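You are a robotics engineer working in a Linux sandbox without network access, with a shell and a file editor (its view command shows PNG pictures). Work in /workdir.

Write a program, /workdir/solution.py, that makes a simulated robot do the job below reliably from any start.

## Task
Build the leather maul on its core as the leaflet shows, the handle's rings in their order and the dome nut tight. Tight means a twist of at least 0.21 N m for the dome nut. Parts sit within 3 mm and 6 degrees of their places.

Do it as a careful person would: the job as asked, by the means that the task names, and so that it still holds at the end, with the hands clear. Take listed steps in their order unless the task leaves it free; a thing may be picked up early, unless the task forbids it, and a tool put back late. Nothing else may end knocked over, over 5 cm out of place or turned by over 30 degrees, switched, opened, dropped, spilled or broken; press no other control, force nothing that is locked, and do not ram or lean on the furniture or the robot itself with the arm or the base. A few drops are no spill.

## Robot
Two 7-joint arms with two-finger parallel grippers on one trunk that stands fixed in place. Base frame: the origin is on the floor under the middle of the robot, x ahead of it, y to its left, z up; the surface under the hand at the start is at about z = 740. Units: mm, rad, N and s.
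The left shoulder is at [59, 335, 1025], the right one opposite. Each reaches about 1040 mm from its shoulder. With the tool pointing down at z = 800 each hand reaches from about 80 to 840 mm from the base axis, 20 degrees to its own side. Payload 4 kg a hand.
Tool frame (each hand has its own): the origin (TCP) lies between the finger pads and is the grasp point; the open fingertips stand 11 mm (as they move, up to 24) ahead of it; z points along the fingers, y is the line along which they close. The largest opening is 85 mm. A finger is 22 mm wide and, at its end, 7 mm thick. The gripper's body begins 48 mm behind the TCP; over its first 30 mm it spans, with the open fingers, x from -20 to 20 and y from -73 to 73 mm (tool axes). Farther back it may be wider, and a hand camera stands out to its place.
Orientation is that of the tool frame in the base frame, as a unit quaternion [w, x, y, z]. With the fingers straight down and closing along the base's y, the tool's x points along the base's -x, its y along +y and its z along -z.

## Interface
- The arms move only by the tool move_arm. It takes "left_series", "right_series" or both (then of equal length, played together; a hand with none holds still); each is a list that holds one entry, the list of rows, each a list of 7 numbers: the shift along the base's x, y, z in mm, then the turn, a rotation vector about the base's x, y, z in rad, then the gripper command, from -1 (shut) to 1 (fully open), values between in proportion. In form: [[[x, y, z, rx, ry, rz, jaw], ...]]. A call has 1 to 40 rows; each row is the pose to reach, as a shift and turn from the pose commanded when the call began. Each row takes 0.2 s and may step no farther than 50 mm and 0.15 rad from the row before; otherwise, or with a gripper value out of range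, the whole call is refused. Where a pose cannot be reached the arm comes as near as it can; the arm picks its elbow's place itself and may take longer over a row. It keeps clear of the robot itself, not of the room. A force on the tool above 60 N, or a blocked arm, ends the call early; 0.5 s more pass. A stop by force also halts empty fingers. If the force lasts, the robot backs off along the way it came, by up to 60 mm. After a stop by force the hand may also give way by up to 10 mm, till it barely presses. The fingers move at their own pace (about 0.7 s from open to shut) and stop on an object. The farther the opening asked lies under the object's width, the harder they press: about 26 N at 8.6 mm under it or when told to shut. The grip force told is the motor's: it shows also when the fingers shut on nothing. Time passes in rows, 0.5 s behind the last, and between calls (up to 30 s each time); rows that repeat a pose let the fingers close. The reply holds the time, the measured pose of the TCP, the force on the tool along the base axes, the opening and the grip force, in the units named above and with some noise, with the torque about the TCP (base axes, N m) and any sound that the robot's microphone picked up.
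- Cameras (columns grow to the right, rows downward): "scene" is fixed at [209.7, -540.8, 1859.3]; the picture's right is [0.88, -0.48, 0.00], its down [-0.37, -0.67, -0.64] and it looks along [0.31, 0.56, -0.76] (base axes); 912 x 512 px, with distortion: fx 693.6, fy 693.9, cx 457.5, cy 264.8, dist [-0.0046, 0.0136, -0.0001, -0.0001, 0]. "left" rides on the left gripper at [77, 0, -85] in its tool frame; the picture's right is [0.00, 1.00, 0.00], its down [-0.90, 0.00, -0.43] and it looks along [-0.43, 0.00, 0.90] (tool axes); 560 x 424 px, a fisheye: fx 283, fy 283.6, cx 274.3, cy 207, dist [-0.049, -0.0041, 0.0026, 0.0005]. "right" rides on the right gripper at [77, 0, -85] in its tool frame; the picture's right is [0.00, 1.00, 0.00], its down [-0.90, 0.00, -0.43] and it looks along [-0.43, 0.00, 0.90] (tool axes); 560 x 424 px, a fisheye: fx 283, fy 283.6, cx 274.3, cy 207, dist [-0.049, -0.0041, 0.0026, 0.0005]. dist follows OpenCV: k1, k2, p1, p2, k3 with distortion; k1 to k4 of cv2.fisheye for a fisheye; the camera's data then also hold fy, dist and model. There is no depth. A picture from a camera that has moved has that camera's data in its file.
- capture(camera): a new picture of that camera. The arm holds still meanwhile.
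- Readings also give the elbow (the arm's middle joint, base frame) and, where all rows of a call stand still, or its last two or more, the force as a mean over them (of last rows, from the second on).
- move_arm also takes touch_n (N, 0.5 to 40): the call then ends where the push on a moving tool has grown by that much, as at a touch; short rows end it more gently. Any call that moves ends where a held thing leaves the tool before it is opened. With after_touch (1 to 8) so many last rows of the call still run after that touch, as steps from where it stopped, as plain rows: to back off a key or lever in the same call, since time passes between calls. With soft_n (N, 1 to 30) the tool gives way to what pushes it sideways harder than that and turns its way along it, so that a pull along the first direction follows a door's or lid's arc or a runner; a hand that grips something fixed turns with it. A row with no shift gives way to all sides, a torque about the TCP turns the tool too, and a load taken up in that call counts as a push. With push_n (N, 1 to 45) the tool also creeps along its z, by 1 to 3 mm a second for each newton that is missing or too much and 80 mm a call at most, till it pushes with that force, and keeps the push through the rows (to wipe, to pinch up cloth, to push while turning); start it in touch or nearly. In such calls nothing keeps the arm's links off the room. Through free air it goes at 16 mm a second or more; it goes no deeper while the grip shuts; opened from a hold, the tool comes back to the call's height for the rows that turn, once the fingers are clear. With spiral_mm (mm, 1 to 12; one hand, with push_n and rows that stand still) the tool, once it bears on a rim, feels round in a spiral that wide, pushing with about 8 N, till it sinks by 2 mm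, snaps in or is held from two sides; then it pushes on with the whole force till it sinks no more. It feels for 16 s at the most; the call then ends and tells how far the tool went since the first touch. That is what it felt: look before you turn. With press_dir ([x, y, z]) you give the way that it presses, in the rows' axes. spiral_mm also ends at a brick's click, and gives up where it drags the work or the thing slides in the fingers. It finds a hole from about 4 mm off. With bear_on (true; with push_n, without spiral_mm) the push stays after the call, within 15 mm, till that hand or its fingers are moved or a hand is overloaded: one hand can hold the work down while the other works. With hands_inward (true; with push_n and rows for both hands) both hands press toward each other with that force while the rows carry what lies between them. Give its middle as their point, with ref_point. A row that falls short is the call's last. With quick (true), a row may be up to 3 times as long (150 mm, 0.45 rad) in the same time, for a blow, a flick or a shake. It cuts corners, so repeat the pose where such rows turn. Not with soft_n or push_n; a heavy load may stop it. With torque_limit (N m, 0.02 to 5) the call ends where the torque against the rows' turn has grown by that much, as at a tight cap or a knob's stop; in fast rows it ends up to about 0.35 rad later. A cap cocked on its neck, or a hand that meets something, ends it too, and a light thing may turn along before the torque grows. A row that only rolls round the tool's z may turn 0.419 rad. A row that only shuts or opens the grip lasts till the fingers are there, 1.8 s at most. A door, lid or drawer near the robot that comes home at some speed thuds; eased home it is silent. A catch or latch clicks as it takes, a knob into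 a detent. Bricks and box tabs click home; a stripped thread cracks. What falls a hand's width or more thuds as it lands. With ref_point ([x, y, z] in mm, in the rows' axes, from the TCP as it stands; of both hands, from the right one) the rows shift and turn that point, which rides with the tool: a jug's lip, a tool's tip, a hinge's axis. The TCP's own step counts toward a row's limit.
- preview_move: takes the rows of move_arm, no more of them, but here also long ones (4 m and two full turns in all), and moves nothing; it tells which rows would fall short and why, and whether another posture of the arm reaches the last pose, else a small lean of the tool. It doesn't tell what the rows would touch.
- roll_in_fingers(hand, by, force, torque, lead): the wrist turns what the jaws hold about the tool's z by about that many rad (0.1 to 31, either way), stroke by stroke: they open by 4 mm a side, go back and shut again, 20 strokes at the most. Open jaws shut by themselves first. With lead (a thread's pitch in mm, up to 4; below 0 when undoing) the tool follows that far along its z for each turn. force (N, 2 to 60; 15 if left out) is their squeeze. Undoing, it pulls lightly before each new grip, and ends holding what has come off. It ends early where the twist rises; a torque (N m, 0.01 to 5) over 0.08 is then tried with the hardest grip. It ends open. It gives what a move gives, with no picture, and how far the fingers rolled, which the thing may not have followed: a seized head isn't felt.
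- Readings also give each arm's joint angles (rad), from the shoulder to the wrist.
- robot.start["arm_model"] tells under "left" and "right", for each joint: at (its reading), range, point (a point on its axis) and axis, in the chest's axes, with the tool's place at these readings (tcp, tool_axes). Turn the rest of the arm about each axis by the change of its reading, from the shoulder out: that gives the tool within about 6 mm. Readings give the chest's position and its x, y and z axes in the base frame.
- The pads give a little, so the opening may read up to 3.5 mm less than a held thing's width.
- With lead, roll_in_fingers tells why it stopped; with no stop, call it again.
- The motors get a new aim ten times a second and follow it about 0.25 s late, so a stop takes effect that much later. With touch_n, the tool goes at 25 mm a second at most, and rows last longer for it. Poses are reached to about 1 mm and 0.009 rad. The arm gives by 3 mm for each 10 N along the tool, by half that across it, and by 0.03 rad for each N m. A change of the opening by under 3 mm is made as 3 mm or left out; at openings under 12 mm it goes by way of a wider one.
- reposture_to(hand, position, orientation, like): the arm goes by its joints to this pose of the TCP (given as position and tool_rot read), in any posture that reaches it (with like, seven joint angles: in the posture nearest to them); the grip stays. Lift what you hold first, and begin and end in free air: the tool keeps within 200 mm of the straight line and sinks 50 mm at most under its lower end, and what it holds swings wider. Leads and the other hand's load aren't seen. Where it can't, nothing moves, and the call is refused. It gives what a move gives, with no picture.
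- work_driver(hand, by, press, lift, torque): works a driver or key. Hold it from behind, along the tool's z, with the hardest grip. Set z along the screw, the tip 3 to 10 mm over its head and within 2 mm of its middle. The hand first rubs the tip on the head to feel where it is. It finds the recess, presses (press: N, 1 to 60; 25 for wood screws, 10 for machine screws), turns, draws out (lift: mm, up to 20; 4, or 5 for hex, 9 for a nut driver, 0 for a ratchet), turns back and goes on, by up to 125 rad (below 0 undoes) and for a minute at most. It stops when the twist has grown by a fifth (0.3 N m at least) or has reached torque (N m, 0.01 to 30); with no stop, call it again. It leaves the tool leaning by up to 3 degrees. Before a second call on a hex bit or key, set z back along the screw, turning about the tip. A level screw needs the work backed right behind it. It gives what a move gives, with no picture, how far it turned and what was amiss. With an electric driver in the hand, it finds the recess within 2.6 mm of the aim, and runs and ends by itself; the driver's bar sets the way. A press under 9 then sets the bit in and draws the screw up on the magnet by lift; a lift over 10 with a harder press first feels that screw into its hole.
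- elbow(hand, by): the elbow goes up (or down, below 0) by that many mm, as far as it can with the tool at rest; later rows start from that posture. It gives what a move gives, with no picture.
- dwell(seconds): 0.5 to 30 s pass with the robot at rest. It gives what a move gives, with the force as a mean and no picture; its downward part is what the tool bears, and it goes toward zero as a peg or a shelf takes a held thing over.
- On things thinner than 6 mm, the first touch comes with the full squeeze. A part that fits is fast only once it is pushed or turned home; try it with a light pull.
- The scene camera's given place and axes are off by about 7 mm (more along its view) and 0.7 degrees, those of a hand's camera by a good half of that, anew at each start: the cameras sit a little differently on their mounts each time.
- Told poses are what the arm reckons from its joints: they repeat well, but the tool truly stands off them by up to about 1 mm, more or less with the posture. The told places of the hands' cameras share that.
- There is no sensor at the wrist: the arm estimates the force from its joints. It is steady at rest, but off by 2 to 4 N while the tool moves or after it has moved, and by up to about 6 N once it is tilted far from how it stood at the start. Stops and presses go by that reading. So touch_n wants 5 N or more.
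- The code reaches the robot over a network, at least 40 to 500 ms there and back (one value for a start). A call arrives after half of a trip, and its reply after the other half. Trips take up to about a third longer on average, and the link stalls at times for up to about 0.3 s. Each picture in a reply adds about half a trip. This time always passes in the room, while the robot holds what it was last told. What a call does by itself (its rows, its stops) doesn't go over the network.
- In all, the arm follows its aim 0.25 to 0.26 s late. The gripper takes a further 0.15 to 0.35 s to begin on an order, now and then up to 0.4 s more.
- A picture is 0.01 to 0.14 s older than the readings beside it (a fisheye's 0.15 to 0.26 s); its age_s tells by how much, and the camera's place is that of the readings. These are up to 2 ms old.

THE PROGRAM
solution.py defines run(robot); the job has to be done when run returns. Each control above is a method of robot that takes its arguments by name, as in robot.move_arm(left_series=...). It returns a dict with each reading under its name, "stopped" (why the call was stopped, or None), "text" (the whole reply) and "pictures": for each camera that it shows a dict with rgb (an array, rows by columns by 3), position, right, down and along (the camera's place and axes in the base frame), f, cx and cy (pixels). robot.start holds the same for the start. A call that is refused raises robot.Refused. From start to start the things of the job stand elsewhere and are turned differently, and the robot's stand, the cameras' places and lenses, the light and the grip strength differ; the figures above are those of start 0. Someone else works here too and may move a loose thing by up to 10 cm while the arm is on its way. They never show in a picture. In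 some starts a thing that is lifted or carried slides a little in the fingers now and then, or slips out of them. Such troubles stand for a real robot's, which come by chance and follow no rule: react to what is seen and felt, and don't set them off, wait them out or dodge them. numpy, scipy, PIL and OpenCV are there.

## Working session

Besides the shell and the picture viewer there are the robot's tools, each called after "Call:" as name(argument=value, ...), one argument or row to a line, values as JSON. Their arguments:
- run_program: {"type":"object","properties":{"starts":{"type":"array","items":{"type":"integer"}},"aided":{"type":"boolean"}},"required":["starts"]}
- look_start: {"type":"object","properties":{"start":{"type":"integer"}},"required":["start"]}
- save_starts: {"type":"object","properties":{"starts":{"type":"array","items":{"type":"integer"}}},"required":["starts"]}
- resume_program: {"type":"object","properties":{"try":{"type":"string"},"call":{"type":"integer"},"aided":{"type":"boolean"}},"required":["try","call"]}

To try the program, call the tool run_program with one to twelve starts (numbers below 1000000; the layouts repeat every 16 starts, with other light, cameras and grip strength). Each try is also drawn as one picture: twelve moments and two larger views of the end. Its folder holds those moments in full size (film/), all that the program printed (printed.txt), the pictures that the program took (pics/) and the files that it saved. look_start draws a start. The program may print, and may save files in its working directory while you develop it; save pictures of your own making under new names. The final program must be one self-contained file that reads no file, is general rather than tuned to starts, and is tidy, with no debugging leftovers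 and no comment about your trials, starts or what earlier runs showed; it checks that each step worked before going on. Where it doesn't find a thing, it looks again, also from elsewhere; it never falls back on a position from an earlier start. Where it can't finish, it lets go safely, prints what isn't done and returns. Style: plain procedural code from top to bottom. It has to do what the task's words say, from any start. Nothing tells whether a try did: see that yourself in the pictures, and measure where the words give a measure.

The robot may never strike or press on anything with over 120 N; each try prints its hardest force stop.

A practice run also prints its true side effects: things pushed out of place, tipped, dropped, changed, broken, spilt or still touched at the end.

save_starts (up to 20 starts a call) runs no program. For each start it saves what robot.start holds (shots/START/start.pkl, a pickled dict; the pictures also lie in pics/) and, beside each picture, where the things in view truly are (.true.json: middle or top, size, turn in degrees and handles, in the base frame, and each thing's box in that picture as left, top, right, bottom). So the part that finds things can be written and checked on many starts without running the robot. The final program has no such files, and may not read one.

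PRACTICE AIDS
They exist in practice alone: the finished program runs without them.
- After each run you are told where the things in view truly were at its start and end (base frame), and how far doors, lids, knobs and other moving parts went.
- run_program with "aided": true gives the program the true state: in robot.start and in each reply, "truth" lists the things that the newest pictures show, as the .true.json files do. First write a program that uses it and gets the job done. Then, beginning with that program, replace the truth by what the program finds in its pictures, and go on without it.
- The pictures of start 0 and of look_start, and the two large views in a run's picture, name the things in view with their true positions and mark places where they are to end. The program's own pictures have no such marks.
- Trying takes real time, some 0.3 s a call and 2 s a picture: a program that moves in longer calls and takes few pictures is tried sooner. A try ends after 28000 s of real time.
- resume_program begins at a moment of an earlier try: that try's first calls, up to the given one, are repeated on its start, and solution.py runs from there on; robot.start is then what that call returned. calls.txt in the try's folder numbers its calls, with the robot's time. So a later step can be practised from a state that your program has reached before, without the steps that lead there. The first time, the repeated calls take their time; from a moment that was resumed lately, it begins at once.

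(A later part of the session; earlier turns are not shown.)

```bash
cd /workdir; ls; wc -l src/*.py; cat mk.sh exp.sh dg.sh; cat src/a_head.py src/b_camera.py
```

```text
__pycache__
benchs.py
cal0.py
chk.py
cm.py
dev.py
dg.sh
drops.py
exp
exp.sh
g1.py
g2.py
gr.py
jobs.pkl
k1.py
ld.py
lib.py
m0.pkl
m2.py
mk.sh
mont.py
o0.txt
o11.txt
o15.txt
o7.txt
p1.py
p2.py
p3.py
p4.py
p5.py
p6.py
pics
q1.py
q2.py
q3.py
q4.py
q5.py
q6.py
rp.py
runs
shots
side.py
solution.py
spots.pkl
src
src_v1
src_v2
start0
t0.py
t1.py
t2.py
t3.py
t4.py
t5.py
tr.py
v
vv.py
   69 src/a_head.py
   96 src/b_camera.py
  374 src/c_arm.py
  207 src/d_see.py
  125 src/d_tip.py
  110 src/e_plan.py
  393 src/f_work.py
  158 src/g_nut.py
   46 src/survey_dev.py
   56 src/z_dev.py
 1634 total
cd /workdir; cat src/a_head.py src/b_camera.py src/c_arm.py src/d_see.py src/d_tip.py src/e_plan.py src/f_work.py src/g_nut.py > solution.py
[ "$1" = final ] || cat src/z_dev.py >> solution.py
python -m py_compile solution.py
cd /workdir; sh mk.sh; cat exp/base.py exp/$1.py >> solution.py; python -m py_compile solution.py
# usage: dg.sh run [lines]
grep -h "DROPPED\|MISHAP\|inspect\|TRUE\|bore\|END\|nut on\|REFUSED\|SET\|cannot\|FINAL\|TROUBLE\|> grasp\|> put" runs/$1/dbg.txt | sed 's/np.float32//g; s/array//g' | cut -c1-125 | awk '{k=$0; sub(/^\[[0-9]+ [0-9]+s\] /,"",k); if(!(k in seen)){seen[k]=1; print}}' | head -${2:-50}
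"""Build the stacked leather maul on its core.

One hand does the work.  It leans so that its camera looks straight down and the core passes
between the gripper's body and the camera; so every part is led down the core to its place.
Units: mm, degrees for headings and leans, N.  A pose is (x, y, z, heading, lean): the heading
is the side of the hand's camera, and the fingers lean toward it.
"""
from types import SimpleNamespace as Record

import cv2
import numpy as np
from scipy.optimize import least_squares, minimize
from scipy.spatial.transform import Rotation

# The parts (radius, height) and the leaflet's order.
SIZE = {"head": (27.0, 64.0), "guard": (21.0, 8.0), "black": (13.0, 12.0), "red": (14.5, 12.0),
        "beige": (16.0, 12.0), "brown": (17.5, 12.0), "pommel": (18.0, 12.0), "nut": (14.5, 22.0)}
ORDER = ["head", "guard", "black", "red", "beige", "brown", "brown", "beige", "red", "black",
         "pommel", "nut"]
RIM_HEIGHT = {kind: height for kind, (_, height) in SIZE.items()} | {"nut": 15.0}
HOLE_RADIUS = 5.2
NUT_PROFILE = [(14.5, -11.0), (14.5, 4.0), (12.5, 7.5), (7.0, 10.1)]  # radius, height over its middle

# How the parts look beside the mat, as logarithms: green, red over green, green over blue.
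TINTS = [("head", (0.8, 0.15, 0.18)), ("guard", (0.45, 0.35, 0.95)), ("guard", (1.0, 0.1, 0.5)),
         ("black", (-0.7, 0.17, 0.13)), ("red", (-0.5, 1.0, 0.16)), ("beige", (0.45, 0.32, 0.49)),
         ("brown", (-0.3, 0.55, 0.46)), ("pommel", (0.65, 0.13, 0.1)), ("nut", (0.15, 0.41, 1.04))]

# The core; heights are over the bench top.
FLANGE_RADIUS, FLANGE_HEIGHT = 24.0, 34.0
TIP_RADIUS, TIP_HEIGHT = 4.2, 226.5
THREAD_LENGTH, THREAD_PITCH = 12.0, 1.5
TWISTS = (0.32, 0.32, 0.28, 0.28, 0.25, 0.25, 0.23)  # N m, asked in turn while the pads slip

# The workplace, from the core: "back" runs away from the bench's front edge, "left" to the wall.
BENCH_TOP = 740.0
MAT_SIZE, MAT_MIDDLE = (360.0, 444.0), -40.0
FRONT_EDGE, WALL = -250.0, 320.0
NEIGHBOUR = -272.0  # beyond this lie the things and the leaflet of another job
STATIONS = np.array([(-120, 110, 400), (-120, -110, 400), (60, -110, 390), (60, 110, 390)], float)
OUTPOSTS = np.array([(-30, 190, 380), (140, 0, 380), (-30, -200, 380), (-170, 0, 400)], float)

# The arm and the hand.
CAMERA = np.array([77.0, 0.0, -85.0])
WRIST_TO_TCP = 310.0
ELBOW_LEAN = -30.0
ELBOW_FOLD, WRIST_STRAIGHT = 2.12, 0.12  # rad; postures beyond these are avoided
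LEAN = 24
RIGHTING_LEANS = [-20, -10, -30, 0, 40, 50, 30, 10]
# For each lean of a grasp, the best first: how far the part's middle lies ahead of the pads' lowest
# corners.  The last two grasps keep the pads back from something that the part lies against.
GRASPS = {0: 11.0, 12: 7.0, -10: -8.0, LEAN: 3.5, 36: 3.3, 48: 3.0, -20: -5.0, -15: -17.0, 30: 13.5}
FINGER_PLAY = 16.0  # by how much the fingers open wider than a part
GRIP_HEIGHT = {"head": 43.0, "nut": 3.0}  # of the fingertips over the part's underside
HOVER = 70.0
BRACKET_CLEAR = 117.0  # how far the TCP may go under the core's tip

ATTEMPTS = 8
UP = np.array([0.0, 0.0, 1.0])
SPOKES = np.array([(np.cos(a), np.sin(a), 0.0) for a in np.radians(np.arange(0, 360, 5))])
NO_LOAD = np.zeros((0, 4))


class Mishap(Exception):
    """A step went wrong, and may be tried again."""


class Trouble(Exception):
    """The job cannot go on."""


# ---------------------------------------------------------------- cameras

def make_view(picture, mount=np.zeros(6), hidden=None):
    """A picture with its camera's pose, corrected by the mount's shift and turn.

    `hidden` marks the pixels that the hand itself takes up."""
    axes = np.array([picture["right"], picture["down"], picture["along"]], float).T
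    return Record(picture=picture, hidden=hidden, edges=None,
                  position=picture["position"] + axes @ mount[:3],
                  axes=axes @ Rotation.from_rotvec(mount[3:]).as_matrix())


def project(view, points):
    """Pixels of points given in the base frame."""
    lens, k = view.picture, view.picture["dist"]
    x, y, z = np.moveaxis((points - view.position) @ view.axes, -1, 0)
    across = np.hypot(x, y) + 1e-9
    if lens["model"] == "fisheye":
        angle = np.arctan2(across, z)
        out = angle * np.polyval([k[3], k[2], k[1], k[0], 1.0], angle ** 2)
    else:
        slope = across / np.maximum(z, 1e-3)
        out = slope * np.polyval([k[4], k[1], k[0], 1.0], slope ** 2)
    return np.stack([lens["f"] * out * x / across + lens["cx"],
                     lens["fy"] * out * y / across + lens["cy"]], -1)


def colours_at(view, points):
    """Colours at a grid of points, and which of the points the picture covers."""
    pixels = np.clip(project(view, points), -1e4, 1e4).astype(np.float32)
    u, v = pixels[..., 0], pixels[..., 1]
    image = view.picture["rgb"]
    rows, columns = image.shape[:2]
    seen = (u > 2) & (u < columns - 3) & (v > 2) & (v < rows - 3)
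    if view.picture["model"] == "fisheye":
        seen &= np.hypot(u - view.picture["cx"], v - view.picture["cy"]) < 0.95 * view.picture["f"]
    if view.hidden is not None:
        seen &= cv2.remap(view.hidden, u, v, cv2.INTER_NEAREST) == 0
    return np.maximum(cv2.remap(np.float32(image), u, v, cv2.INTER_CUBIC), 0), seen


def flat_grid(middle, heading, half_sizes, step, height):
    """Level grid of points; its first index runs along the heading, its second to the left."""
    ahead, left = (np.arange(-half, half + step / 2, step) for half in half_sizes)
    c, s = np.cos(np.radians(heading)), np.sin(np.radians(heading))
    ahead, left = np.meshgrid(ahead, left, indexing="ij")
    return np.stack([middle[0] + c * ahead - s * left, middle[1] + s * ahead + c * left,
                     np.full(ahead.shape, float(height))], -1)


def direction(heading):
    return np.array([np.cos(np.radians(heading)), np.sin(np.radians(heading)), 0.0])


# ---------------------------------------------------------------- the workplace

def blueness(rgb):
    rgb = np.maximum(rgb, 0)
    return np.log((rgb[..., 2] + 5) / (rgb[..., 0] + 5))


def wood_blueness(view):
    """The blueness that the bench's wood has under this camera's colour cast."""
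    rgb = cv2.blur(np.float32(view.picture["rgb"]), (5, 5))[::4, ::4].reshape(-1, 3)
    low, middle = np.percentile(blueness(rgb[(rgb.mean(1) > 50) & (rgb.max(1) < 250)]), [5, 50])
    return max(low, middle - 0.45)


def find_mat(views, middle, reach, headings, step):
    """The blue mat's middle and heading, and the share of it that the views show."""
    ground = flat_grid(middle, 0, (reach + 320, reach + 320), step, BENCH_TOP)
    votes = np.zeros(ground.shape[:2], np.float32)
    for view in views:
        rgb, seen = colours_at(view, ground)
        blue = blueness(cv2.blur(rgb, (3, 3))) - wood_blueness(view)
        votes += seen * ((blue > 0.6) * 1.0 - (blue < 0.3))
    votes = np.clip(votes, -1, 1)
    inner = tuple(int(size / step / 2) * 2 + 1 for size in MAT_SIZE[::-1])
    outer = tuple(size + 2 * int(28 / step) for size in inner)
    best = None
    for heading in headings:
        grid = flat_grid(middle, heading, (reach + 320, reach + 320), step, BENCH_TOP)
        index = ((grid - ground[0, 0]) / step).astype(np.float32)
        turned = cv2.remap(votes, index[..., 1], index[..., 0], cv2.INTER_LINEAR)
        inside = cv2.boxFilter(turned, -1, inner, normalize=False, borderType=cv2.BORDER_CONSTANT)
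        around = cv2.boxFilter(turned, -1, outer, normalize=False, borderType=cv2.BORDER_CONSTANT)
        score = 2 * inside - around
        at = np.unravel_index(score.argmax(), score.shape)
        if best is None or score[at] > best[0]:
            best = (score[at], grid[at], heading, inside[at] / np.prod(inner))
    _, place, heading, share = best
    if direction(heading) @ place < 0:
        heading += 180
    return place, (heading + 180) % 360 - 180, share
```

```bash
cd /workdir; cat src/c_arm.py src/d_see.py
```

```text
# ---------------------------------------------------------------- the arm and the hand

def tool_axes(heading, lean):
    """The tool's axes as columns; works on arrays of headings and leans."""
    heading, lean = np.broadcast_arrays(np.radians(heading), np.radians(lean))
    c, s = np.cos(heading), np.sin(heading)
    x = np.stack([np.cos(lean) * c, np.cos(lean) * s, np.sin(lean)], -1)
    y = np.stack([s, -c, 0 * c], -1)
    return np.stack([x, y, np.cross(x, y)], -1)


def fingertip_reach(gap):
    """How far the fingertips stand ahead of the TCP at this opening."""
    return np.sqrt(57.15 ** 2 - (gap / 2 - 4.9) ** 2) - 32.0


def hand_spheres(gap):
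    """Spheres (x, y, z, radius in the tool frame) that cover the hand."""
    tip, pad = fingertip_reach(gap), gap / 2
    spheres = []
    for side in (-1, 1):
        spheres += [(x, side * (pad + 3.5), tip - 3.5, 4) for x in (-8, -4, 0, 4, 8)]
        spheres += [(x, side * (pad + 6.5), tip - z, 7) for x in (-5, 5) for z in (12, 21, 30, 39)]
        low, high = np.array([pad + 21, tip - 50]), np.array([58 + gap / 17, -64])
        for y, z in (low, (low + high) / 2, high, (pad + 4, -32), (30, -62)):
            spheres += [(x, side * y, z, 12) for x in (-9, 9)]
    spheres += [(0, 0, -66, 20), (0, 0, -88, 24), (-43, 0, -96, 21), (-43, 0, -112, 21),
                (52, 0, -116, 10), (82, 0, -101, 25)]
    spheres += [(0, 0, z, 44) for z in (-122, -150, -180, -210, -240, -270)]
    spheres += [(64, y, -158, 22) for y in (-28, 0, 28)]
    return np.array(spheres, float)


def make_arm(start, hand):
    """The arm's kinematic model in the base frame, with the pose and opening it is told to hold."""
    model = start["arm_model"][hand]
    chest, chest_axes = np.array(start["chest position"]), np.array(start["chest axes"]).T
    axes = np.array(model["axis"]) @ chest_axes.T
    arm = Record(hand=hand, at=np.array(model["at"]), limits=np.array(model["range"]),
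                 points=np.array(model["point"]) @ chest_axes.T + chest,
                 axes=axes / np.linalg.norm(axes, axis=1, keepdims=True),
                 tcp=chest_axes @ model["tcp"] + chest,
                 tool=chest_axes @ np.array(model["tool_axes"]).T, gap=85.0, load=NO_LOAD)
    take_reading(arm, start)
    adopt_posture(arm)
    return arm


def outward(arm, point):
    """The heading from the arm's shoulder to a point."""
    return np.degrees(np.arctan2(point[1] - arm.points[0, 1], point[0] - arm.points[0, 0]))


def take_reading(arm, reply):
    w, x, y, z = reply[arm.hand + "_tool_rot"]
    arm.position = np.array(reply[arm.hand + "_position"])
    arm.rotation = Rotation.from_quat([x, y, z, w]).as_matrix()
    arm.joints = np.array(reply[arm.hand + "_joint angles"])
    arm.opening = reply[arm.hand + "_finger_gap"]


def adopt_reading(arm):
    """Take the measured pose for the commanded one."""
    heading = np.degrees(np.arctan2(arm.rotation[0, 1], -arm.rotation[1, 1]))
    heading += 360 * round((arm.pose[3] - heading) / 360)
    lean = np.degrees(np.arctan2(arm.rotation[2, 0], -arm.rotation[2, 2]))
    arm.pose = np.array([*arm.position, heading, lean])
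    arm.told_rotation = arm.rotation


def adopt_posture(arm):
    """Adopt the reading, with headings counted so that the last joint is in the middle of its
    range when the hand's camera faces away from the shoulder."""
    roll = np.degrees(arm.axes[6, 2] * arm.joints[6])
    arm.pose = np.array([*arm.position, outward(arm, arm.position) + roll, 0.0])
    adopt_reading(arm)


def forward(arm, joints):
    """TCP, tool axes, joint points and joint axes for rows of joint angles."""
    turn = np.tile(np.eye(3), (len(joints), 1, 1))
    shift = np.zeros((len(joints), 3))
    points, axes = [], []
    for point, axis, change in zip(arm.points, arm.axes, (joints - arm.at).T):
        points.append(turn @ point + shift)
        axes.append(turn @ axis)
        turn = turn @ Rotation.from_rotvec(change[:, None] * axis).as_matrix()
        shift = points[-1] - turn @ point
    return turn @ arm.tcp + shift, turn @ arm.tool, np.stack(points, 1), np.stack(axes, 1)


def follow(arm, joints, poses, swivel=0.0):
    """Joint angles after a short step to the poses, by least joint motion, and the miss in mm.

    A swivel (rad) also swings the elbow round the line from shoulder to wrist."""
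    wanted = tool_axes(poses[:, 3], poses[:, 4])
    for attempt in range(4):
        tcp, tool, points, axes = forward(arm, joints)
        twist = Rotation.from_matrix(wanted @ tool.transpose(0, 2, 1)).as_rotvec()
        miss = np.hstack([(poses[:, :3] - tcp) / 300, twist])
        if attempt == 3:
            return joints, 300 * np.linalg.norm(miss, axis=1)
        rates = np.concatenate([np.cross(axes, poses[:, None, :3] - points) / 300, axes], 2)
        square = rates.transpose(0, 2, 1) @ rates + 1e-3 * np.eye(6)
        change = (rates @ np.linalg.solve(square, miss[..., None]))[..., 0]
        if swivel and attempt == 0:
            idle = np.linalg.svd(rates)[0][:, :, 6]
            change += swivel * idle * np.sign(idle[:, :1] * arm.axes[0, 2])
        joints = joints + np.clip(change, -0.4, 0.4)


def arm_spheres(arm, joints, gap):
    """Centres and radii of spheres that cover the arm and its hand, for rows of joint angles."""
    tcp, tool, points, _ = forward(arm, joints)
    hand = np.vstack([hand_spheres(gap), arm.load])
    shoulder, elbow, wrist = points[:, 1], points[:, 3], points[:, 5]
    links = [shoulder + (elbow - shoulder) * t for t in (0.4, 0.7, 1.0)]
    links += [elbow + (wrist - elbow) * t for t in (0.25, 0.5, 0.75, 1.0)]
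    centres = np.concatenate([tcp[:, None] + hand[:, :3] @ tool.transpose(0, 2, 1),
                              np.stack(links, 1)], 1)
    return centres, np.r_[hand[:, 3], 70, 75, 80, 70, 60, 60, 60]


# ---------------------------------------------------------------- keeping clear

def on_bench(job, points):
    """Back, left and up from the foot of the core."""
    offset = points - [job.core[0], job.core[1], job.top]
    return offset @ direction(job.heading), offset @ direction(job.heading + 90), offset[..., 2]


def bench_point(job, back, left, up=0.0):
    foot = np.array([job.core[0], job.core[1], job.top])
    return foot + back * direction(job.heading) + left * direction(job.heading + 90) + up * UP


def behind_leaflet(job, back, left):
    foot, slant = job.leaflet
    return (back - foot) * np.cos(np.radians(slant)) + left * np.sin(np.radians(slant))


def outside(*distances):
    """Distance from the body that lies where all these signed distances are negative."""
    distances = np.stack(np.broadcast_arrays(*distances))
    return np.linalg.norm(np.maximum(distances, 0), axis=0) + np.minimum(distances.max(0), 0)


def half_height(kind, axis):
    """How high a part's middle is over its lowest point."""
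    radius, height = SIZE[kind]
    upright = min(abs(axis[2]), 1)
    return height / 2 * upright + radius * np.sqrt(1 - upright ** 2)


def clearance(job, centres, radii, spare=None):
    """The least room round the spheres (last axis), leaving the part `spare` out of account."""
    back, left, up = on_bench(job, centres)
    behind = behind_leaflet(job, back, left)
    fixed = [WALL - np.where(radii < 60, 8, 28) - left,
             outside(0.5 * up - 0.866 * behind, up - 270, NEIGHBOUR - left) - 5,
             outside(0.5 * up - 0.866 * (back - 135), up - 270, left - NEIGHBOUR) - 5,
             outside(abs(back) - 40, abs(left) - 50, up - 12),
             outside(abs(back) - 31, abs(left) - 31, up - FLANGE_HEIGHT),
             outside(abs(back - 45) - 16, abs(left) - 13, up - FLANGE_HEIGHT),
             np.where(radii > 10, outside(up, FRONT_EDGE - back), 1e3)]
    if spare is None or on_bench(job, spare.place)[1] > NEIGHBOUR + 30:
        fixed.append(outside(up - 26, left - NEIGHBOUR))
    axis = np.hypot(back, left)
    fixed.append(outside(axis - 5, up - TIP_HEIGHT))
    height = FLANGE_HEIGHT
    for kind in job.built:
        height += SIZE[kind][1]
        fixed.append(outside(axis - SIZE[kind][0], up - height))
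    for part in job.parts:
        if part is not spare:
            radius, height = SIZE[part.kind]
            if part.fallen:
                radius = np.hypot(radius, height / 2)
                height = part.rise + 2 * half_height(part.kind, part.axis)
            apart = np.linalg.norm(centres[..., :2] - part.place[:2], axis=-1)
            fixed.append(outside(apart - radius, up - height))
    for centre, radius in zip(*job.idle_arm):
        fixed.append(np.linalg.norm(centres - centre, axis=-1) - radius - 20)
    return (np.min(fixed, axis=0) - radii).min(-1)


def rehearse(job, arm, pose, joints, routes, gap, spare=None):
    """Play routes (route, waypoint, pose) on the model, from a pose and its joint angles.

    Gives for each route the least clearance, the least margin to a joint's end (rad; negative
    where the arm would fall short) and the last joint angles."""
    joints = np.broadcast_to(joints, (len(routes), 7))
    last = np.broadcast_to(pose, (len(routes), 5))
    room, margin = np.full(len(routes), 1e3), np.full(len(routes), 1e3)
    for goal in routes.transpose(1, 0, 2):
        count = int(np.ceil((abs(goal - last) / [25, 25, 25, 10, 8]).max())) + 1
        for t in np.linspace(0, 1, count + 1)[1:]:
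            joints, miss = follow(arm, joints, last + (goal - last) * t)
            to_end = np.minimum(joints - arm.limits[:, 0], arm.limits[:, 1] - joints).min(1)
            awkward = np.minimum(ELBOW_FOLD - joints[:, 3], abs(joints[:, 5]) - WRIST_STRAIGHT)
            margin = np.minimum(margin, np.where(miss < 2, np.minimum(to_end, awkward), -1))
            room = np.minimum(room, clearance(job, *arm_spheres(arm, joints, gap), spare))
        last = goal
    return room, margin, joints


# ---------------------------------------------------------------- moving

def send(job, arm, rows, **options):
    reply = job.robot.move_arm(**{arm.hand + "_series": [np.asarray(rows, float).tolist()]}, **options)
    take_reading(arm, reply)
    return reply


def jaw(gap):
    return float(np.clip(gap / 42.6 - 1, -1, 1))


def work_fingers(job, gap):
    job.arm.gap = gap
    send(job, job.arm, [[0, 0, 0, 0, 0, 0, jaw(gap)]] * 4)


def move(job, pose, gap=None, step=40.0, hold=1, arm=None, **options):
    """Go straight to a pose, by `step` mm a row at most.  Gives the reason for a stop, or None."""
    arm = arm or job.arm
    arm.gap = arm.gap if gap is None else gap
    pose = np.array(pose, float)
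    while True:
        way = pose - arm.pose
        count = int(np.ceil(max(np.linalg.norm(way[:3]) / step, np.hypot(*way[3:]) / 7, 1)))
        shares = np.minimum(np.arange(1, count + hold + 1) / count, 1)[:40]
        poses = arm.pose + shares[:, None] * way
        wanted = tool_axes(poses[:, 3], poses[:, 4])
        turns = Rotation.from_matrix(wanted @ arm.told_rotation.T).as_rotvec()
        rows = np.c_[poses[:, :3] - arm.pose[:3], turns, np.full(len(poses), jaw(arm.gap))]
        stopped = send(job, arm, rows, **options)["stopped"]
        if stopped and "row's line" in stopped:
            share = (arm.position - arm.pose[:3]) @ way[:3] / max(way[:3] @ way[:3], 1e-6)
            arm.pose = arm.pose + np.clip(share, 0, 1) * way
        else:
            arm.pose = poses[-1]
        arm.told_rotation = tool_axes(*arm.pose[3:])
        twist = Rotation.from_matrix(arm.rotation @ arm.told_rotation.T).magnitude()
        astray = np.linalg.norm(arm.position - arm.pose[:3]) > 1.2 or twist > 0.01
        if astray or (stopped and "measured one" in stopped):
            adopt_reading(arm)
        if stopped or shares[-1] == 1:
            return stopped


def raised(pose, by):
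    return np.array(pose, float) + [0, 0, by, 0, 0]


def find_route(job, goal, then=None, gap=None, spare=None):
    """The shortest clear route (up, across, down) to a pose, or None.

    With `then`, the arm must also be able to go on straight from there to that pose."""
    arm = job.arm
    lifts = (0, 70, 150, 240)
    routes = np.array([[raised(arm.pose, up), raised(goal, down), goal]
                       for up in lifts for down in lifts])
    gap = arm.gap if gap is None else gap
    room_now = clearance(job, *arm_spheres(arm, arm.joints[None], gap))[0]
    room, margin, joints = rehearse(job, arm, arm.pose, arm.joints, routes, gap)
    good = (room > min(10, room_now - 2)) & (margin > 0.03)
    if then is not None and good.any():
        onward = np.tile(then, (len(routes), 1, 1))
        unladen = Record(**vars(arm) | {"load": NO_LOAD})
        tight, margin, _ = rehearse(job, unladen, goal, joints, onward, gap, spare)
        good &= (tight > 2) & (margin > 0.03)
    length = np.linalg.norm(np.diff(routes[..., :3], axis=1, prepend=np.tile(
        arm.pose[:3], (len(routes), 1, 1))), axis=2).sum(1)
    cost = length - 12 * np.minimum(room, 30)
    return routes[np.where(good, cost, np.inf).argmin()] if good.any() else None


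def travel(job, route):
    """Follow a route through free air."""
    for pose in route:
        if abs(pose - job.arm.pose).max() > 0.01:
            stopped = move(job, pose)
            if stopped or np.linalg.norm(job.arm.position - pose[:3]) > 10:
                raise Mishap(f"the arm did not get through ({stopped or 'out of reach'})")


def go_to(job, pose):
    route = find_route(job, pose)
    if route is None:
        tend_elbow(job, 10)
        route = find_route(job, pose)
    if route is None:
        raise Mishap("there is no clear way for the arm")
    travel(job, route)


def elbow_lean(arm, joints):
    """How far (mm) the elbow stands to the left of the upright plane through shoulder and wrist."""
    points = forward(arm, joints[None])[2][0]
    return (points[3] - points[1]) @ direction(outward(arm, points[5]) + 90)


def upright_posture(arm, pose):
    """Joint angles for a pose, with the elbow up and a little away from the wall."""
    way, hand_sign = outward(arm, pose), arm.axes[0, 2]
    joints = np.array([[hand_sign * np.radians(way), 0.5, 0, 1.3, 0, 1.3,
                        hand_sign * np.radians(pose[3] - way)]])
    for _ in range(3):
        joints = follow(arm, joints, pose[None])[0]
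    for _ in range(40):
        tries = [joints] + [follow(arm, joints, pose[None], swivel)[0] for swivel in (-0.04, 0.04)]
        best = np.argmin([abs(elbow_lean(arm, tried[0]) - ELBOW_LEAN) for tried in tries])
        if best == 0:
            break
        joints = tries[best]
    return joints[0]


def take_upright_posture(job, poses):
    """Go by the joints to the upright posture at whichever of these poses is safest to get to."""
    arm, choices = job.arm, []
    for pose in poses:
        joints = upright_posture(arm, pose)
        room = clearance(job, *arm_spheres(arm, np.linspace(arm.joints, joints, 21), arm.gap))
        if room.min() > min(room[0] - 3, 10) and (abs(joints) < arm.limits[:, 1] - 0.05).all():
            choices.append((-np.minimum(room, 40).mean(), len(choices), pose, joints))
    for _, _, pose, joints in sorted(choices):
        x, y, z, w = Rotation.from_matrix(tool_axes(*pose[3:])).as_quat().tolist()
        try:
            reply = job.robot.reposture_to(hand=arm.hand, position=pose[:3].tolist(),
                                           orientation=[w, x, y, z], like=joints.tolist())
        except job.robot.Refused:
            continue
        take_reading(arm, reply)
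        arm.pose = pose
        adopt_reading(arm)
        return


def tend_elbow(job, leeway=30):
    """Bring the elbow back up if it has strayed."""
    if abs(elbow_lean(job.arm, job.arm.joints) - ELBOW_LEAN) > leeway:
        take_upright_posture(job, [job.arm.pose, raised(job.arm.pose, 50)])


def unwind(job):
    """From any starting posture, get the hand over the bench's front with its camera outward."""
    arm = job.arm
    for share in (0.3, 1.0):
        poses = []
        for back in (-80, -20):
            for left in (0, 50, 100):
                point = bench_point(job, back, left, 370)
                heading = arm.pose[3] + share * (outward(arm, point) - arm.pose[3])
                poses.append(np.array([*point, heading, 0.0]))
        take_upright_posture(job, poses)


def park(job, arm):
    """Draw the idle arm back to where it is farthest from the work."""
    shoulder, now = arm.points[0], outward(arm, arm.position)
    poses = [[*(shoulder + 340 * direction(way))[:2], 1150, arm.pose[3] + way - now, 0]
             for way in np.arange(-60, 61, 10)]
    room, margin, _ = rehearse(job, arm, arm.pose, arm.joints, np.array(poses)[:, None], arm.gap)
    other = job.arm.points[0]
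    lane = np.linspace(other, bench_point(job, -100, -200), 8)[:, :2]
    apart = np.linalg.norm(np.array(poses)[:, None, :2] - lane, axis=2).min(1)
    best = np.argmax(np.minimum(apart, 450) + np.minimum(room, 60) * 10 - 1e4 * (margin < 0.01))
    move(job, poses[best], arm=arm)
    centres, radii = arm_spheres(arm, arm.joints[None], arm.gap)
    job.idle_arm = (centres[0, radii > 20], radii[radii > 20])


# ---------------------------------------------------------------- seeing round things

def hand_shadow(view, position, rotation, gap):
    """The pixels that the fingers and the gripper's body cover."""
    hidden = np.zeros(view.picture["rgb"].shape[:2], np.uint8)
    for *centre, radius in hand_spheres(gap):
        if centre[2] > -70:
            point = position + rotation @ centre
            size = view.picture["f"] * np.arcsin(radius / np.linalg.norm(point - view.position))
            cv2.circle(hidden, np.int32(project(view, point)).tolist(), int(size), 1, -1)
    return hidden


def circle_scores(view, grid, step, radii):
    """For each radius and grid point, how well the edges round the point run along that circle."""
    rgb, seen = colours_at(view, grid)
    logs = cv2.GaussianBlur(np.log(rgb + 20), (0, 0), 0.8)
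    d0, d1 = np.gradient(logs, axis=(0, 1))
    weight = seen / ((d0 ** 2 + d1 ** 2).sum(-1) + 0.035 ** 2)
    even = np.float32((d0 ** 2 - d1 ** 2).sum(-1) * weight)
    odd = np.float32((2 * d0 * d1).sum(-1) * weight)
    scores = []
    for radius in radii:
        half = int(radius / step) + 3
        a, b = np.mgrid[-half:half + 1, -half:half + 1]
        band = np.exp(-(np.hypot(a, b) - radius / step) ** 2 / 1.5)
        band, angle = band / band.sum(), 2 * np.arctan2(b, a)
        scores.append(cv2.filter2D(even, -1, band * np.cos(angle))
                      + cv2.filter2D(odd, -1, band * np.sin(angle)))
    return np.array(scores)


def fit_circle(view, centre, radius, span=2.5):
    """Fit a level circle to the edge near a guess.  Gives centre, radius and the share that fits."""
    centre = np.array(centre, float)
    terms = np.c_[SPOKES[:, :2], np.ones(len(SPOKES))]
    pixel = np.linalg.norm(centre - view.position) / view.picture["f"]
    for reach in (span, 1.5 * pixel + 0.5, 1.2 * pixel + 0.3):
        offsets = np.linspace(-reach, reach, 31)
        points = centre + SPOKES[:, None] * (radius + offsets)[:, None]
        (inner, seen), (outer, _) = (colours_at(view, points + SPOKES[:, None] * side * pixel)
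                                     for side in (-0.7, 0.7))
        contrast = np.linalg.norm(np.sqrt(outer + 10) - np.sqrt(inner + 10), axis=-1)
        contrast = cv2.blur(np.vstack([contrast[-1:], contrast, contrast[:1]]), (3, 3))[1:-1]
        peak = contrast.argmax(1)
        valid = seen.all(1) & (peak > 0) & (peak < len(offsets) - 1) & (contrast.max(1) > 0.25)
        if valid.sum() < 15:
            return centre, radius, 0.0
        weights = valid * 1.0
        for _ in range(8):
            change = np.linalg.lstsq(terms * weights[:, None], offsets[peak] * weights, rcond=None)[0]
            errors = (offsets[peak] - terms @ change) / pixel
            weights = valid / np.sqrt(1 + (errors / 0.3) ** 2)
        centre[:2] += change[:2]
        radius += change[2]
    return centre, radius, np.mean(valid & (abs(errors) < 0.5))


def band_colour(view, centre, inner, outer):
    """The median colour between two radii."""
    rgb, seen = colours_at(view, centre + SPOKES[::2, None] * np.linspace(inner, outer, 5)[:, None])
    return np.median(rgb[seen] if seen.any() else rgb[:, 0], axis=0)


def peaks(score, floor, apart):
    """Indices of the local maxima above a floor."""
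    highest = cv2.dilate(score, np.ones((2 * apart + 1,) * 2, np.uint8))
    return zip(*np.nonzero((score == highest) & (score > floor)))


def tint_of(job, colour):
    logs = np.log((colour + 3) / (job.mat_colour + 3))
    return np.array([logs[1], logs[0] - logs[1], logs[1] - logs[2]])


def mismatch(job, view, centre, radius):
    """For each kind of part, how badly a circle's size and colour agree with it."""
    tint = tint_of(job, band_colour(view, centre, 7, radius - 2))
    costs = {}
    for kind, typical in TINTS:
        errors = np.r_[(tint - typical) / [0.3, 0.09, 0.11], (radius - 0.3 - SIZE[kind][0]) / 0.9]
        costs[kind] = min(errors @ errors, costs.get(kind, np.inf))
    return costs


def in_plain_sight(job, view, point):
    """Whether a point over the bench is hidden by neither the hand, the core nor a leaflet."""
    back, left, _ = on_bench(job, point)
    if not (FRONT_EDGE < back and left < WALL and behind_leaflet(job, back, left) < 15):
        return False
    back, left, up = on_bench(job, np.linspace(point, view.position, 120))
    shaft = (np.hypot(back, left) < 12) & (up < TIP_HEIGHT + 5)
    return not shaft.any() and colours_at(view, point[None, None])[1].all()


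def spot_parts(job, view, middle, reach):
    """The parts that one picture shows standing on the bench within reach of a point."""
    step = (view.position[2] - job.top) / 320
    spots = []
    for height, radii in ((11.0, (13, 14.5, 16, 17.75, 21)), (64.0, (27,))):
        grid = flat_grid(middle, job.heading, (reach + 30, reach + 30), step, job.top + height)
        scores = circle_scores(view, grid, step, radii)
        for at in peaks(scores.max(0), 0.55, int(12 / step)):
            down = view.position - grid[at]
            back, left, _ = on_bench(job, grid[at])
            open_bench = np.hypot(back, left) > 42 and left > -300 and behind_leaflet(job, back, left) < 0
            if np.hypot(*down[:2]) > down[2] or not (open_bench and in_plain_sight(job, view, grid[at])):
                continue
            centre, radius, fit = fit_circle(view, grid[at], radii[scores[:, at[0], at[1]].argmax()])
            kind, cost = min(mismatch(job, view, centre, radius).items(), key=lambda item: item[1])
            if kind == "head" and find_disc(view, centre, HOLE_RADIUS, 2)[1] < 0.6:
                continue
            if cost < 16 and fit > 0.3 and (kind == "head") == (height > 30):
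                centre = view.position + (centre - view.position) * (
                    (job.top + RIM_HEIGHT[kind] - view.position[2]) / (centre[2] - view.position[2]))
                weight = fit * (down[2] / (down @ down) * 400) ** 2
                spots.append(Record(kind=kind, place=centre, fit=fit, weight=weight, view=view))
    return spots


def make_part(kind, place, axis=UP, rise=0.0, fallen=False, **more):
    """A loose part.  It lies `rise` over the bench, and is `fallen` unless it stands in the open;
    `reachable` tells that the finished stack would not be in the hand's way to it."""
    return Record(kind=kind, place=place, axis=axis, rise=rise, fallen=fallen, reachable=False, **more)


def gather(spots):
    """Join the sightings of several pictures into parts, the best seen first."""
    groups = []
    for spot in sorted(spots, key=lambda spot: -spot.weight):
        near = [group for group in groups if np.linalg.norm((group[0].place - spot.place)[:2]) < 20]
        if near:
            near[0].append(spot)
        else:
            groups.append([spot])
    parts = []
    for group in groups:
        kind = max(SIZE, key=lambda kind: sum(spot.weight for spot in group if spot.kind == kind))
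        group = [spot for spot in group if spot.kind == kind]
        weights = [spot.weight for spot in group]
        place = np.average([spot.place for spot in group], axis=0, weights=weights)
        parts.append(make_part(kind, place, weight=sum(weights), spots=group))
    return sorted(parts, key=lambda part: -part.weight)


def find_leaflet(job, views):
    """Where the leaflet's foot stands behind the core, and how it is turned."""
    best = (-np.inf, 0, 0)
    for slant in np.arange(-20, 20.1, 2):
        grid = flat_grid(bench_point(job, 245, 0), job.heading + slant, (110, 120), 2, job.top)
        paper, count = 0, 0
        for view in views:
            rgb, seen = colours_at(view, grid)
            bluer = blueness(rgb) - blueness(job.mat_colour)
            paper = paper + (seen * (bluer > -0.48) * (bluer < -0.1)).sum(1)
            count = count + seen.sum(1)
        rise = np.correlate(paper / np.maximum(count, 30), [-1] * 8 + [2] * 4, "valid")
        at = rise.argmax()
        best = max(best, (rise[at], 245 + (2 * at + 15 - 110) / np.cos(np.radians(slant)), slant))
    return best[1:] if best[0] > 3 else job.leaflet


def find_disc(view, guess, radius, reach):
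    """The middle of a level disc near a guess, and the share of its edge that fits."""
    step = np.linalg.norm(guess - view.position) / view.picture["f"] * 0.8
    margin = int(radius / step) + 4
    grid = flat_grid(guess, 0, (reach + margin * step,) * 2, step, guess[2])
    inside = np.s_[margin:-margin, margin:-margin]
    score = circle_scores(view, grid, step, [radius])[0][inside]
    at = np.unravel_index(score.argmax(), score.shape)
    centre, found, fit = fit_circle(view, grid[inside][at], radius, span=2 * step)
    return centre, fit * (abs(found - radius) < 2 * step)


def fit_mount(job, views):
    """Find the hand camera's true seat, the bench's height and the core from the first survey."""
    marks = [part.spots for part in gather([spot for view in views for spot in
                                            spot_parts(job, view, bench_point(job, 0, 0), 290)])
             if part.kind not in ("nut", "head", "black")]
    flange = []
    for view in views:
        centre, fit = find_disc(view, bench_point(job, 0, 0, FLANGE_HEIGHT), FLANGE_RADIUS, 25)
        flange.append(Record(place=centre, fit=fit, view=view))
    marks = [[spot for spot in spots if spot.fit > 0.6] for spots in [flange] + marks]
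    if len(marks[0]) < 2:
        raise Mishap("the core is not to be seen")
    marks = [spots for spots in marks if len(spots) > 1]
    first = np.array([spots[0].place for spots in marks])
    sightings = []
    for view in views:
        seen = [(n, project(view, spot.place)) for n, spots in enumerate(marks) for spot in spots
                if spot.view is view]
        if seen:
            sightings.append((view.picture, [n for n, _ in seen], np.array([at for _, at in seen])))

    def misses(unknowns):
        mount, rise = unknowns[:6], unknowns[6]
        points = first + np.c_[unknowns[7:].reshape(-1, 2), np.full(len(first), rise)]
        pixels = [(project(make_view(picture, mount), points[which]) - at).ravel() / 0.3
                  for picture, which, at in sightings]
        return np.concatenate(pixels + [mount[:3] / 5, mount[3:] / 0.008, [rise / 0.3]])

    found = least_squares(misses, np.zeros(7 + 2 * len(first)), loss="cauchy", f_scale=2,
                          x_scale="jac").x
    job.mount, job.top, job.core = found[:6], job.top + found[6], first[0, :2] + found[7:9]
```

```bash
cd /workdir; cat src/d_tip.py src/e_plan.py
```

```text
# ---------------------------------------------------------------- seeing parts that have fallen

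def slanted(tilt, heading):
    return np.cos(np.radians(tilt)) * UP + np.sin(np.radians(tilt)) * direction(heading)


def edges_of(view):
    """A picture's edges as complex numbers: of size up to 1, at twice the angle of their normal."""
    if view.edges is None:
        logs = cv2.GaussianBlur(np.log(np.float32(view.picture["rgb"]) + 20), (0, 0), 0.8)
        down, right = np.gradient(logs, axis=(0, 1))
        slopes = right + 1j * down
        view.edges = (slopes ** 2).sum(-1) / ((abs(slopes) ** 2).sum(-1) + 0.035 ** 2)
    return view.edges


def outline_support(view, kind, middle, axis, shifts=np.zeros((1, 3))):
    """For each shift of a part, the share of its outline that runs along edges in a picture."""
    radius, height = SIZE[kind]
    profile = NUT_PROFILE if kind == "nut" else [(radius, -height / 2), (radius, height / 2)]
    circle = SPOKES[::3, :2] @ np.linalg.svd(axis[None])[2][1:]
    rims = np.vstack([middle + out * circle + along * axis for out, along in profile])
    hull = cv2.convexHull(np.float32(project(view, rims)))[:, 0] @ [1, 1j]
    hull = np.r_[hull, hull[0]]
    run = np.r_[0, np.cumsum(abs(np.diff(hull)))]
    hull = np.interp(np.linspace(0, run[-1], 41), run, hull)
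    moved = (project(view, middle + shifts) - project(view, middle)) @ [1, 1j]
    pixels = (hull[1:] + hull[:-1]) / 2 + moved[:, None]
    edges = cv2.remap(edges_of(view).view(np.float32).reshape(*view.edges.shape, 2),
                      np.float32(pixels.real), np.float32(pixels.imag), cv2.INTER_LINEAR) @ [1, 1j]
    return -(edges * np.exp(-2j * np.angle(np.diff(hull)))).real.mean(1)


def lying_axes(kind):
    return [slanted(90, heading) for heading in range(0, 360 if kind == "nut" else 180, 15)]


def rest_axes(kind):
    """The axes that a fallen part may have."""
    leaning = [slanted(tilt, heading) for tilt in (30, 60) for heading in range(0, 360, 30)]
    return [UP] + leaning + lying_axes(kind) + [-UP] * (kind == "nut")


def best_outline(job, views, kind, point, reach, axes=None):
    """The support, middle and axis of the pose on the bench near a point that best fits the edges."""
    shifts = flat_grid((0, 0), 0, (reach, reach), 2.5, 0).reshape(-1, 3)
    best = (-np.inf, None, None)
    for axis in axes or rest_axes(kind):
        middle = np.array([*point[:2], job.top + half_height(kind, axis)])
        support = np.mean([outline_support(view, kind, middle, axis, shifts) for view in views], 0)
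        if support.max() > best[0]:
            best = (support.max(), middle + shifts[support.argmax()], axis)
    return best


def refine_outline(views, kind, middle, axis):
    """Fit a part's pose freely to its outlines.  Gives its middle and its axis."""
    across = np.linalg.svd(axis[None])[2][1:]

    def pose(change):
        turned = axis + change[3:] @ across / 15
        return middle + change[:3], turned / np.linalg.norm(turned)

    found = minimize(lambda change: -np.mean([outline_support(view, kind, *pose(change))
                                              for view in views]),
                     np.zeros(5), method="Nelder-Mead",
                     options={"initial_simplex": np.vstack([np.zeros(5), 2 * np.eye(5)]),
                              "xatol": 0.1, "fatol": 0.001})
    return pose(found.x)


def colour_misfit(job, views, kind, middle, axis):
    """How badly the colour within a part's outline agrees with its kind."""
    points = middle + 0.65 * SIZE[kind][0] * SPOKES[:, :2] @ np.linalg.svd(axis[None])[2][1:]
    colour = np.median(np.vstack([colours_at(view, points[None])[0][0] for view in views]), axis=0)
    return min((((tint_of(job, colour) - typical) / [0.6, 0.12, 0.2]) ** 2).sum()
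               for name, typical in TINTS if name == kind)


def shows_bore(views, middle):
    """Whether the nut shows its bore, dark in the middle of its face, and not its dome."""
    top = middle + SIZE["nut"][1] / 2 * UP
    shades = [band_colour(view, top, 0, 3.5).sum() / band_colour(view, top, 7, 12).sum() for view in views]
    NOTE('bore', shades)
    return np.median(shades) < 0.6


def showing(job, views, point):
    return [view for view in views if in_plain_sight(job, view, point)]


def stands_upright(job, views, part):
    """Whether a part that was seen as a circle is not in truth lying on its side."""
    views = showing(job, views, part.place)
    return bool(views) and (best_outline(job, views, part.kind, part.place, 5, [UP])[0] >
                            best_outline(job, views, part.kind, part.place, 15, lying_axes(part.kind))[0])


def fallen_merit(job, views, kind, middle, axis):
    """How well the pictures bear out a part in this pose, beyond what was there from the first."""
    views, earlier = showing(job, views, middle), showing(job, job.first_views, middle)
    taken = [(part.place, SIZE[part.kind][0]) for part in job.parts] + [(job.core, FLANGE_RADIUS + 6)]
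    if not views or any(np.linalg.norm(place[:2] - middle[:2]) < radius for place, radius in taken):
        return -1.0
    now, before = (sum(outline_support(view, kind, middle, axis)[0] for view in some) / (len(some) + 0.3)
                   for some in (views, earlier))
    return now - max(before - 0.15, 0) - colour_misfit(job, views, kind, middle, axis) / 40


def search_bench(job, views, kind):
    """The places on the bench where a fallen part may be, the likeliest first."""
    found = []
    for back in np.arange(FRONT_EDGE + 25, 300, 50):
        for left in np.arange(WALL - 25, -400, -50):
            point = bench_point(job, back, left, 15)
            if showing(job, views, point):
                _, middle, axis = best_outline(job, showing(job, views, point), kind, point, 27.5)
                found.append((fallen_merit(job, views, kind, middle, axis), middle))
    places = []
    for merit, middle in sorted(found, key=lambda item: -item[0]):
        if merit > 0.25 and all(np.linalg.norm(middle - other) > 30 for other in places):
            places.append(middle)
    return places


# ---------------------------------------------------------------- planning a grasp

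def is_face_up(part):
    return part.axis[2] > 0.75


def grip_on(part, heading, lean):
    """How a part sits when it is taken with this heading and lean: its middle and axis in the
    tool frame, its width between the pads, and the opening with which to come to it."""
    radius, height = SIZE[part.kind]
    axes = tool_axes(heading, lean)
    by_its_faces = abs(part.axis @ axes[:, 1]) > 0.7
    width = height if by_its_faces else 2 * radius
    axis = part.axis @ axes * ([0, 1, 0] if by_its_faces else [1, 0, 1])
    middle = np.array([0, 0, fingertip_reach(width) - radius / 2])
    if is_face_up(part):
        corner = [11 if lean < 0 else -11, 0, fingertip_reach(width)]
        over = half_height(part.kind, part.axis) - GRIP_HEIGHT.get(part.kind, 1.0)
        middle = corner + (GRASPS[lean] * direction(heading) + over * UP) @ axes
    return Record(kind=part.kind, lean=lean, middle=middle, axis=axis / np.linalg.norm(axis),
                  width=width, gap=width + FINGER_PLAY)


def rest_pose(job, grip, part, heading):
    """The pose in which the gripped part, or else the fingertips, just touch down at a part's place."""
    axes = tool_axes(heading, grip.lean)
    middle = axes @ grip.middle
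    under_part = half_height(grip.kind, axes @ grip.axis) - middle[2]
    under_fingers = abs(axes[2]) @ [11, 0, fingertip_reach(grip.width)] + 1
    height = job.top + part.rise + max(under_part, under_fingers)
    return np.array([*(part.place - middle)[:2], height, heading, grip.lean])


def hand_room(job, poses, gap, spare=None):
    """The least room round the hand on the last stretch down to each of the poses."""
    hand = hand_spheres(gap)
    centres = poses[:, None, :3] + hand[:, :3] @ tool_axes(poses[:, 3], poses[:, 4]).transpose(0, 2, 1)
    return np.min([clearance(job, centres + up * UP, hand[:, 3], spare)
                   for up in np.linspace(0, HOVER, 7)], axis=0)


def plan_reach(job, poses, part, gap):
    """The best of these poses at a part, and the route to the hover over it; or None."""
    arm = job.arm
    room = hand_room(job, poses, gap, part)
    wrists = poses[:, :3] - WRIST_TO_TCP * tool_axes(poses[:, 3], poses[:, 4])[..., 2]
    span = np.linalg.norm(wrists - arm.points[1], axis=1)
    stretch = np.maximum(abs(span - 560) - 100, 0)
    liked = outward(arm, part.place) + 20 + 50 * np.sin(2 * job.mishaps)
    merit = np.minimum(room, 14) - abs(poses[:, 3] - liked) / 20 - stretch / 8
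    for index in np.argsort(-merit):
        if room[index] > 2 and 365 < span[index] < 735:
            route = find_route(job, raised(poses[index], HOVER), poses[index], gap, part)
            if route is not None:
                return poses[index], route
    return None


def headings_at(job, part, turn=0):
    """The headings with which to take a part: any if it is level, else `turn` off its axis."""
    way = outward(job.arm, part.place)
    if abs(part.axis[2]) > 0.96:
        return way + np.arange(-160, 161, 10)
    along = np.degrees(np.arctan2(part.axis[1], part.axis[0])) + turn
    return way + (along + np.array([0, 180, -10, 170, 10, 190]) - way + 180) % 360 - 180


def plan_grasp(job, part, leans, turn=0, suits=lambda grip: True):
    """A grasp with the first of these leans that allows one, or None."""
    for lean in leans:
        grips = {heading: grip_on(part, heading, lean) for heading in headings_at(job, part, turn)}
        poses = [rest_pose(job, grip, part, heading) for heading, grip in grips.items() if suits(grip)]
        plan = poses and plan_reach(job, np.array(poses), part, max(grip.gap for grip in grips.values()))
        if plan:
            return plan
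    return None


def righting_lean(grip):
    """The lean in which a fallen part is set down the right way up, or None if there is none.

    A nut that lies on its dome gets as far as its side."""
    leans = np.arange(-35, 56, 5.0)
    upward = tool_axes(0, np.r_[leans, grip.lean])[:, 2] @ grip.axis
    if grip.kind != "nut":
        upward = abs(upward)
    radius, height = SIZE[grip.kind]
    enough = 0.7 if height < radius else -0.3 if upward[-1] < -0.7 else 0.92
    return leans[upward[:-1].argmax()] if upward[:-1].max() > enough else None


def plan_rescue(job, part):
    """A grasp of a fallen part that lets the wrist stand it up; failing that, any grasp; or None."""
    leans = GRASPS if is_face_up(part) else RIGHTING_LEANS
    return (plan_grasp(job, part, leans, suits=lambda grip: righting_lean(grip) is not None)
            or plan_grasp(job, part, GRASPS) or plan_grasp(job, part, GRASPS, turn=90))


def go_and_look(job, point, height, turns=(20, 50, -10, 80, -40, 110, -70), lean=LEAN):
    """Bring the camera over a point, with the first of these turns that can be had."""
    for turn in turns:
        heading = outward(job.arm, point) + turn
        camera = np.array([*point[:2], job.top + height])
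        route = find_route(job, np.array([*camera - tool_axes(heading, lean) @ CAMERA, heading, lean]))
        if route is not None:
            travel(job, route)
            return True
    return False
```

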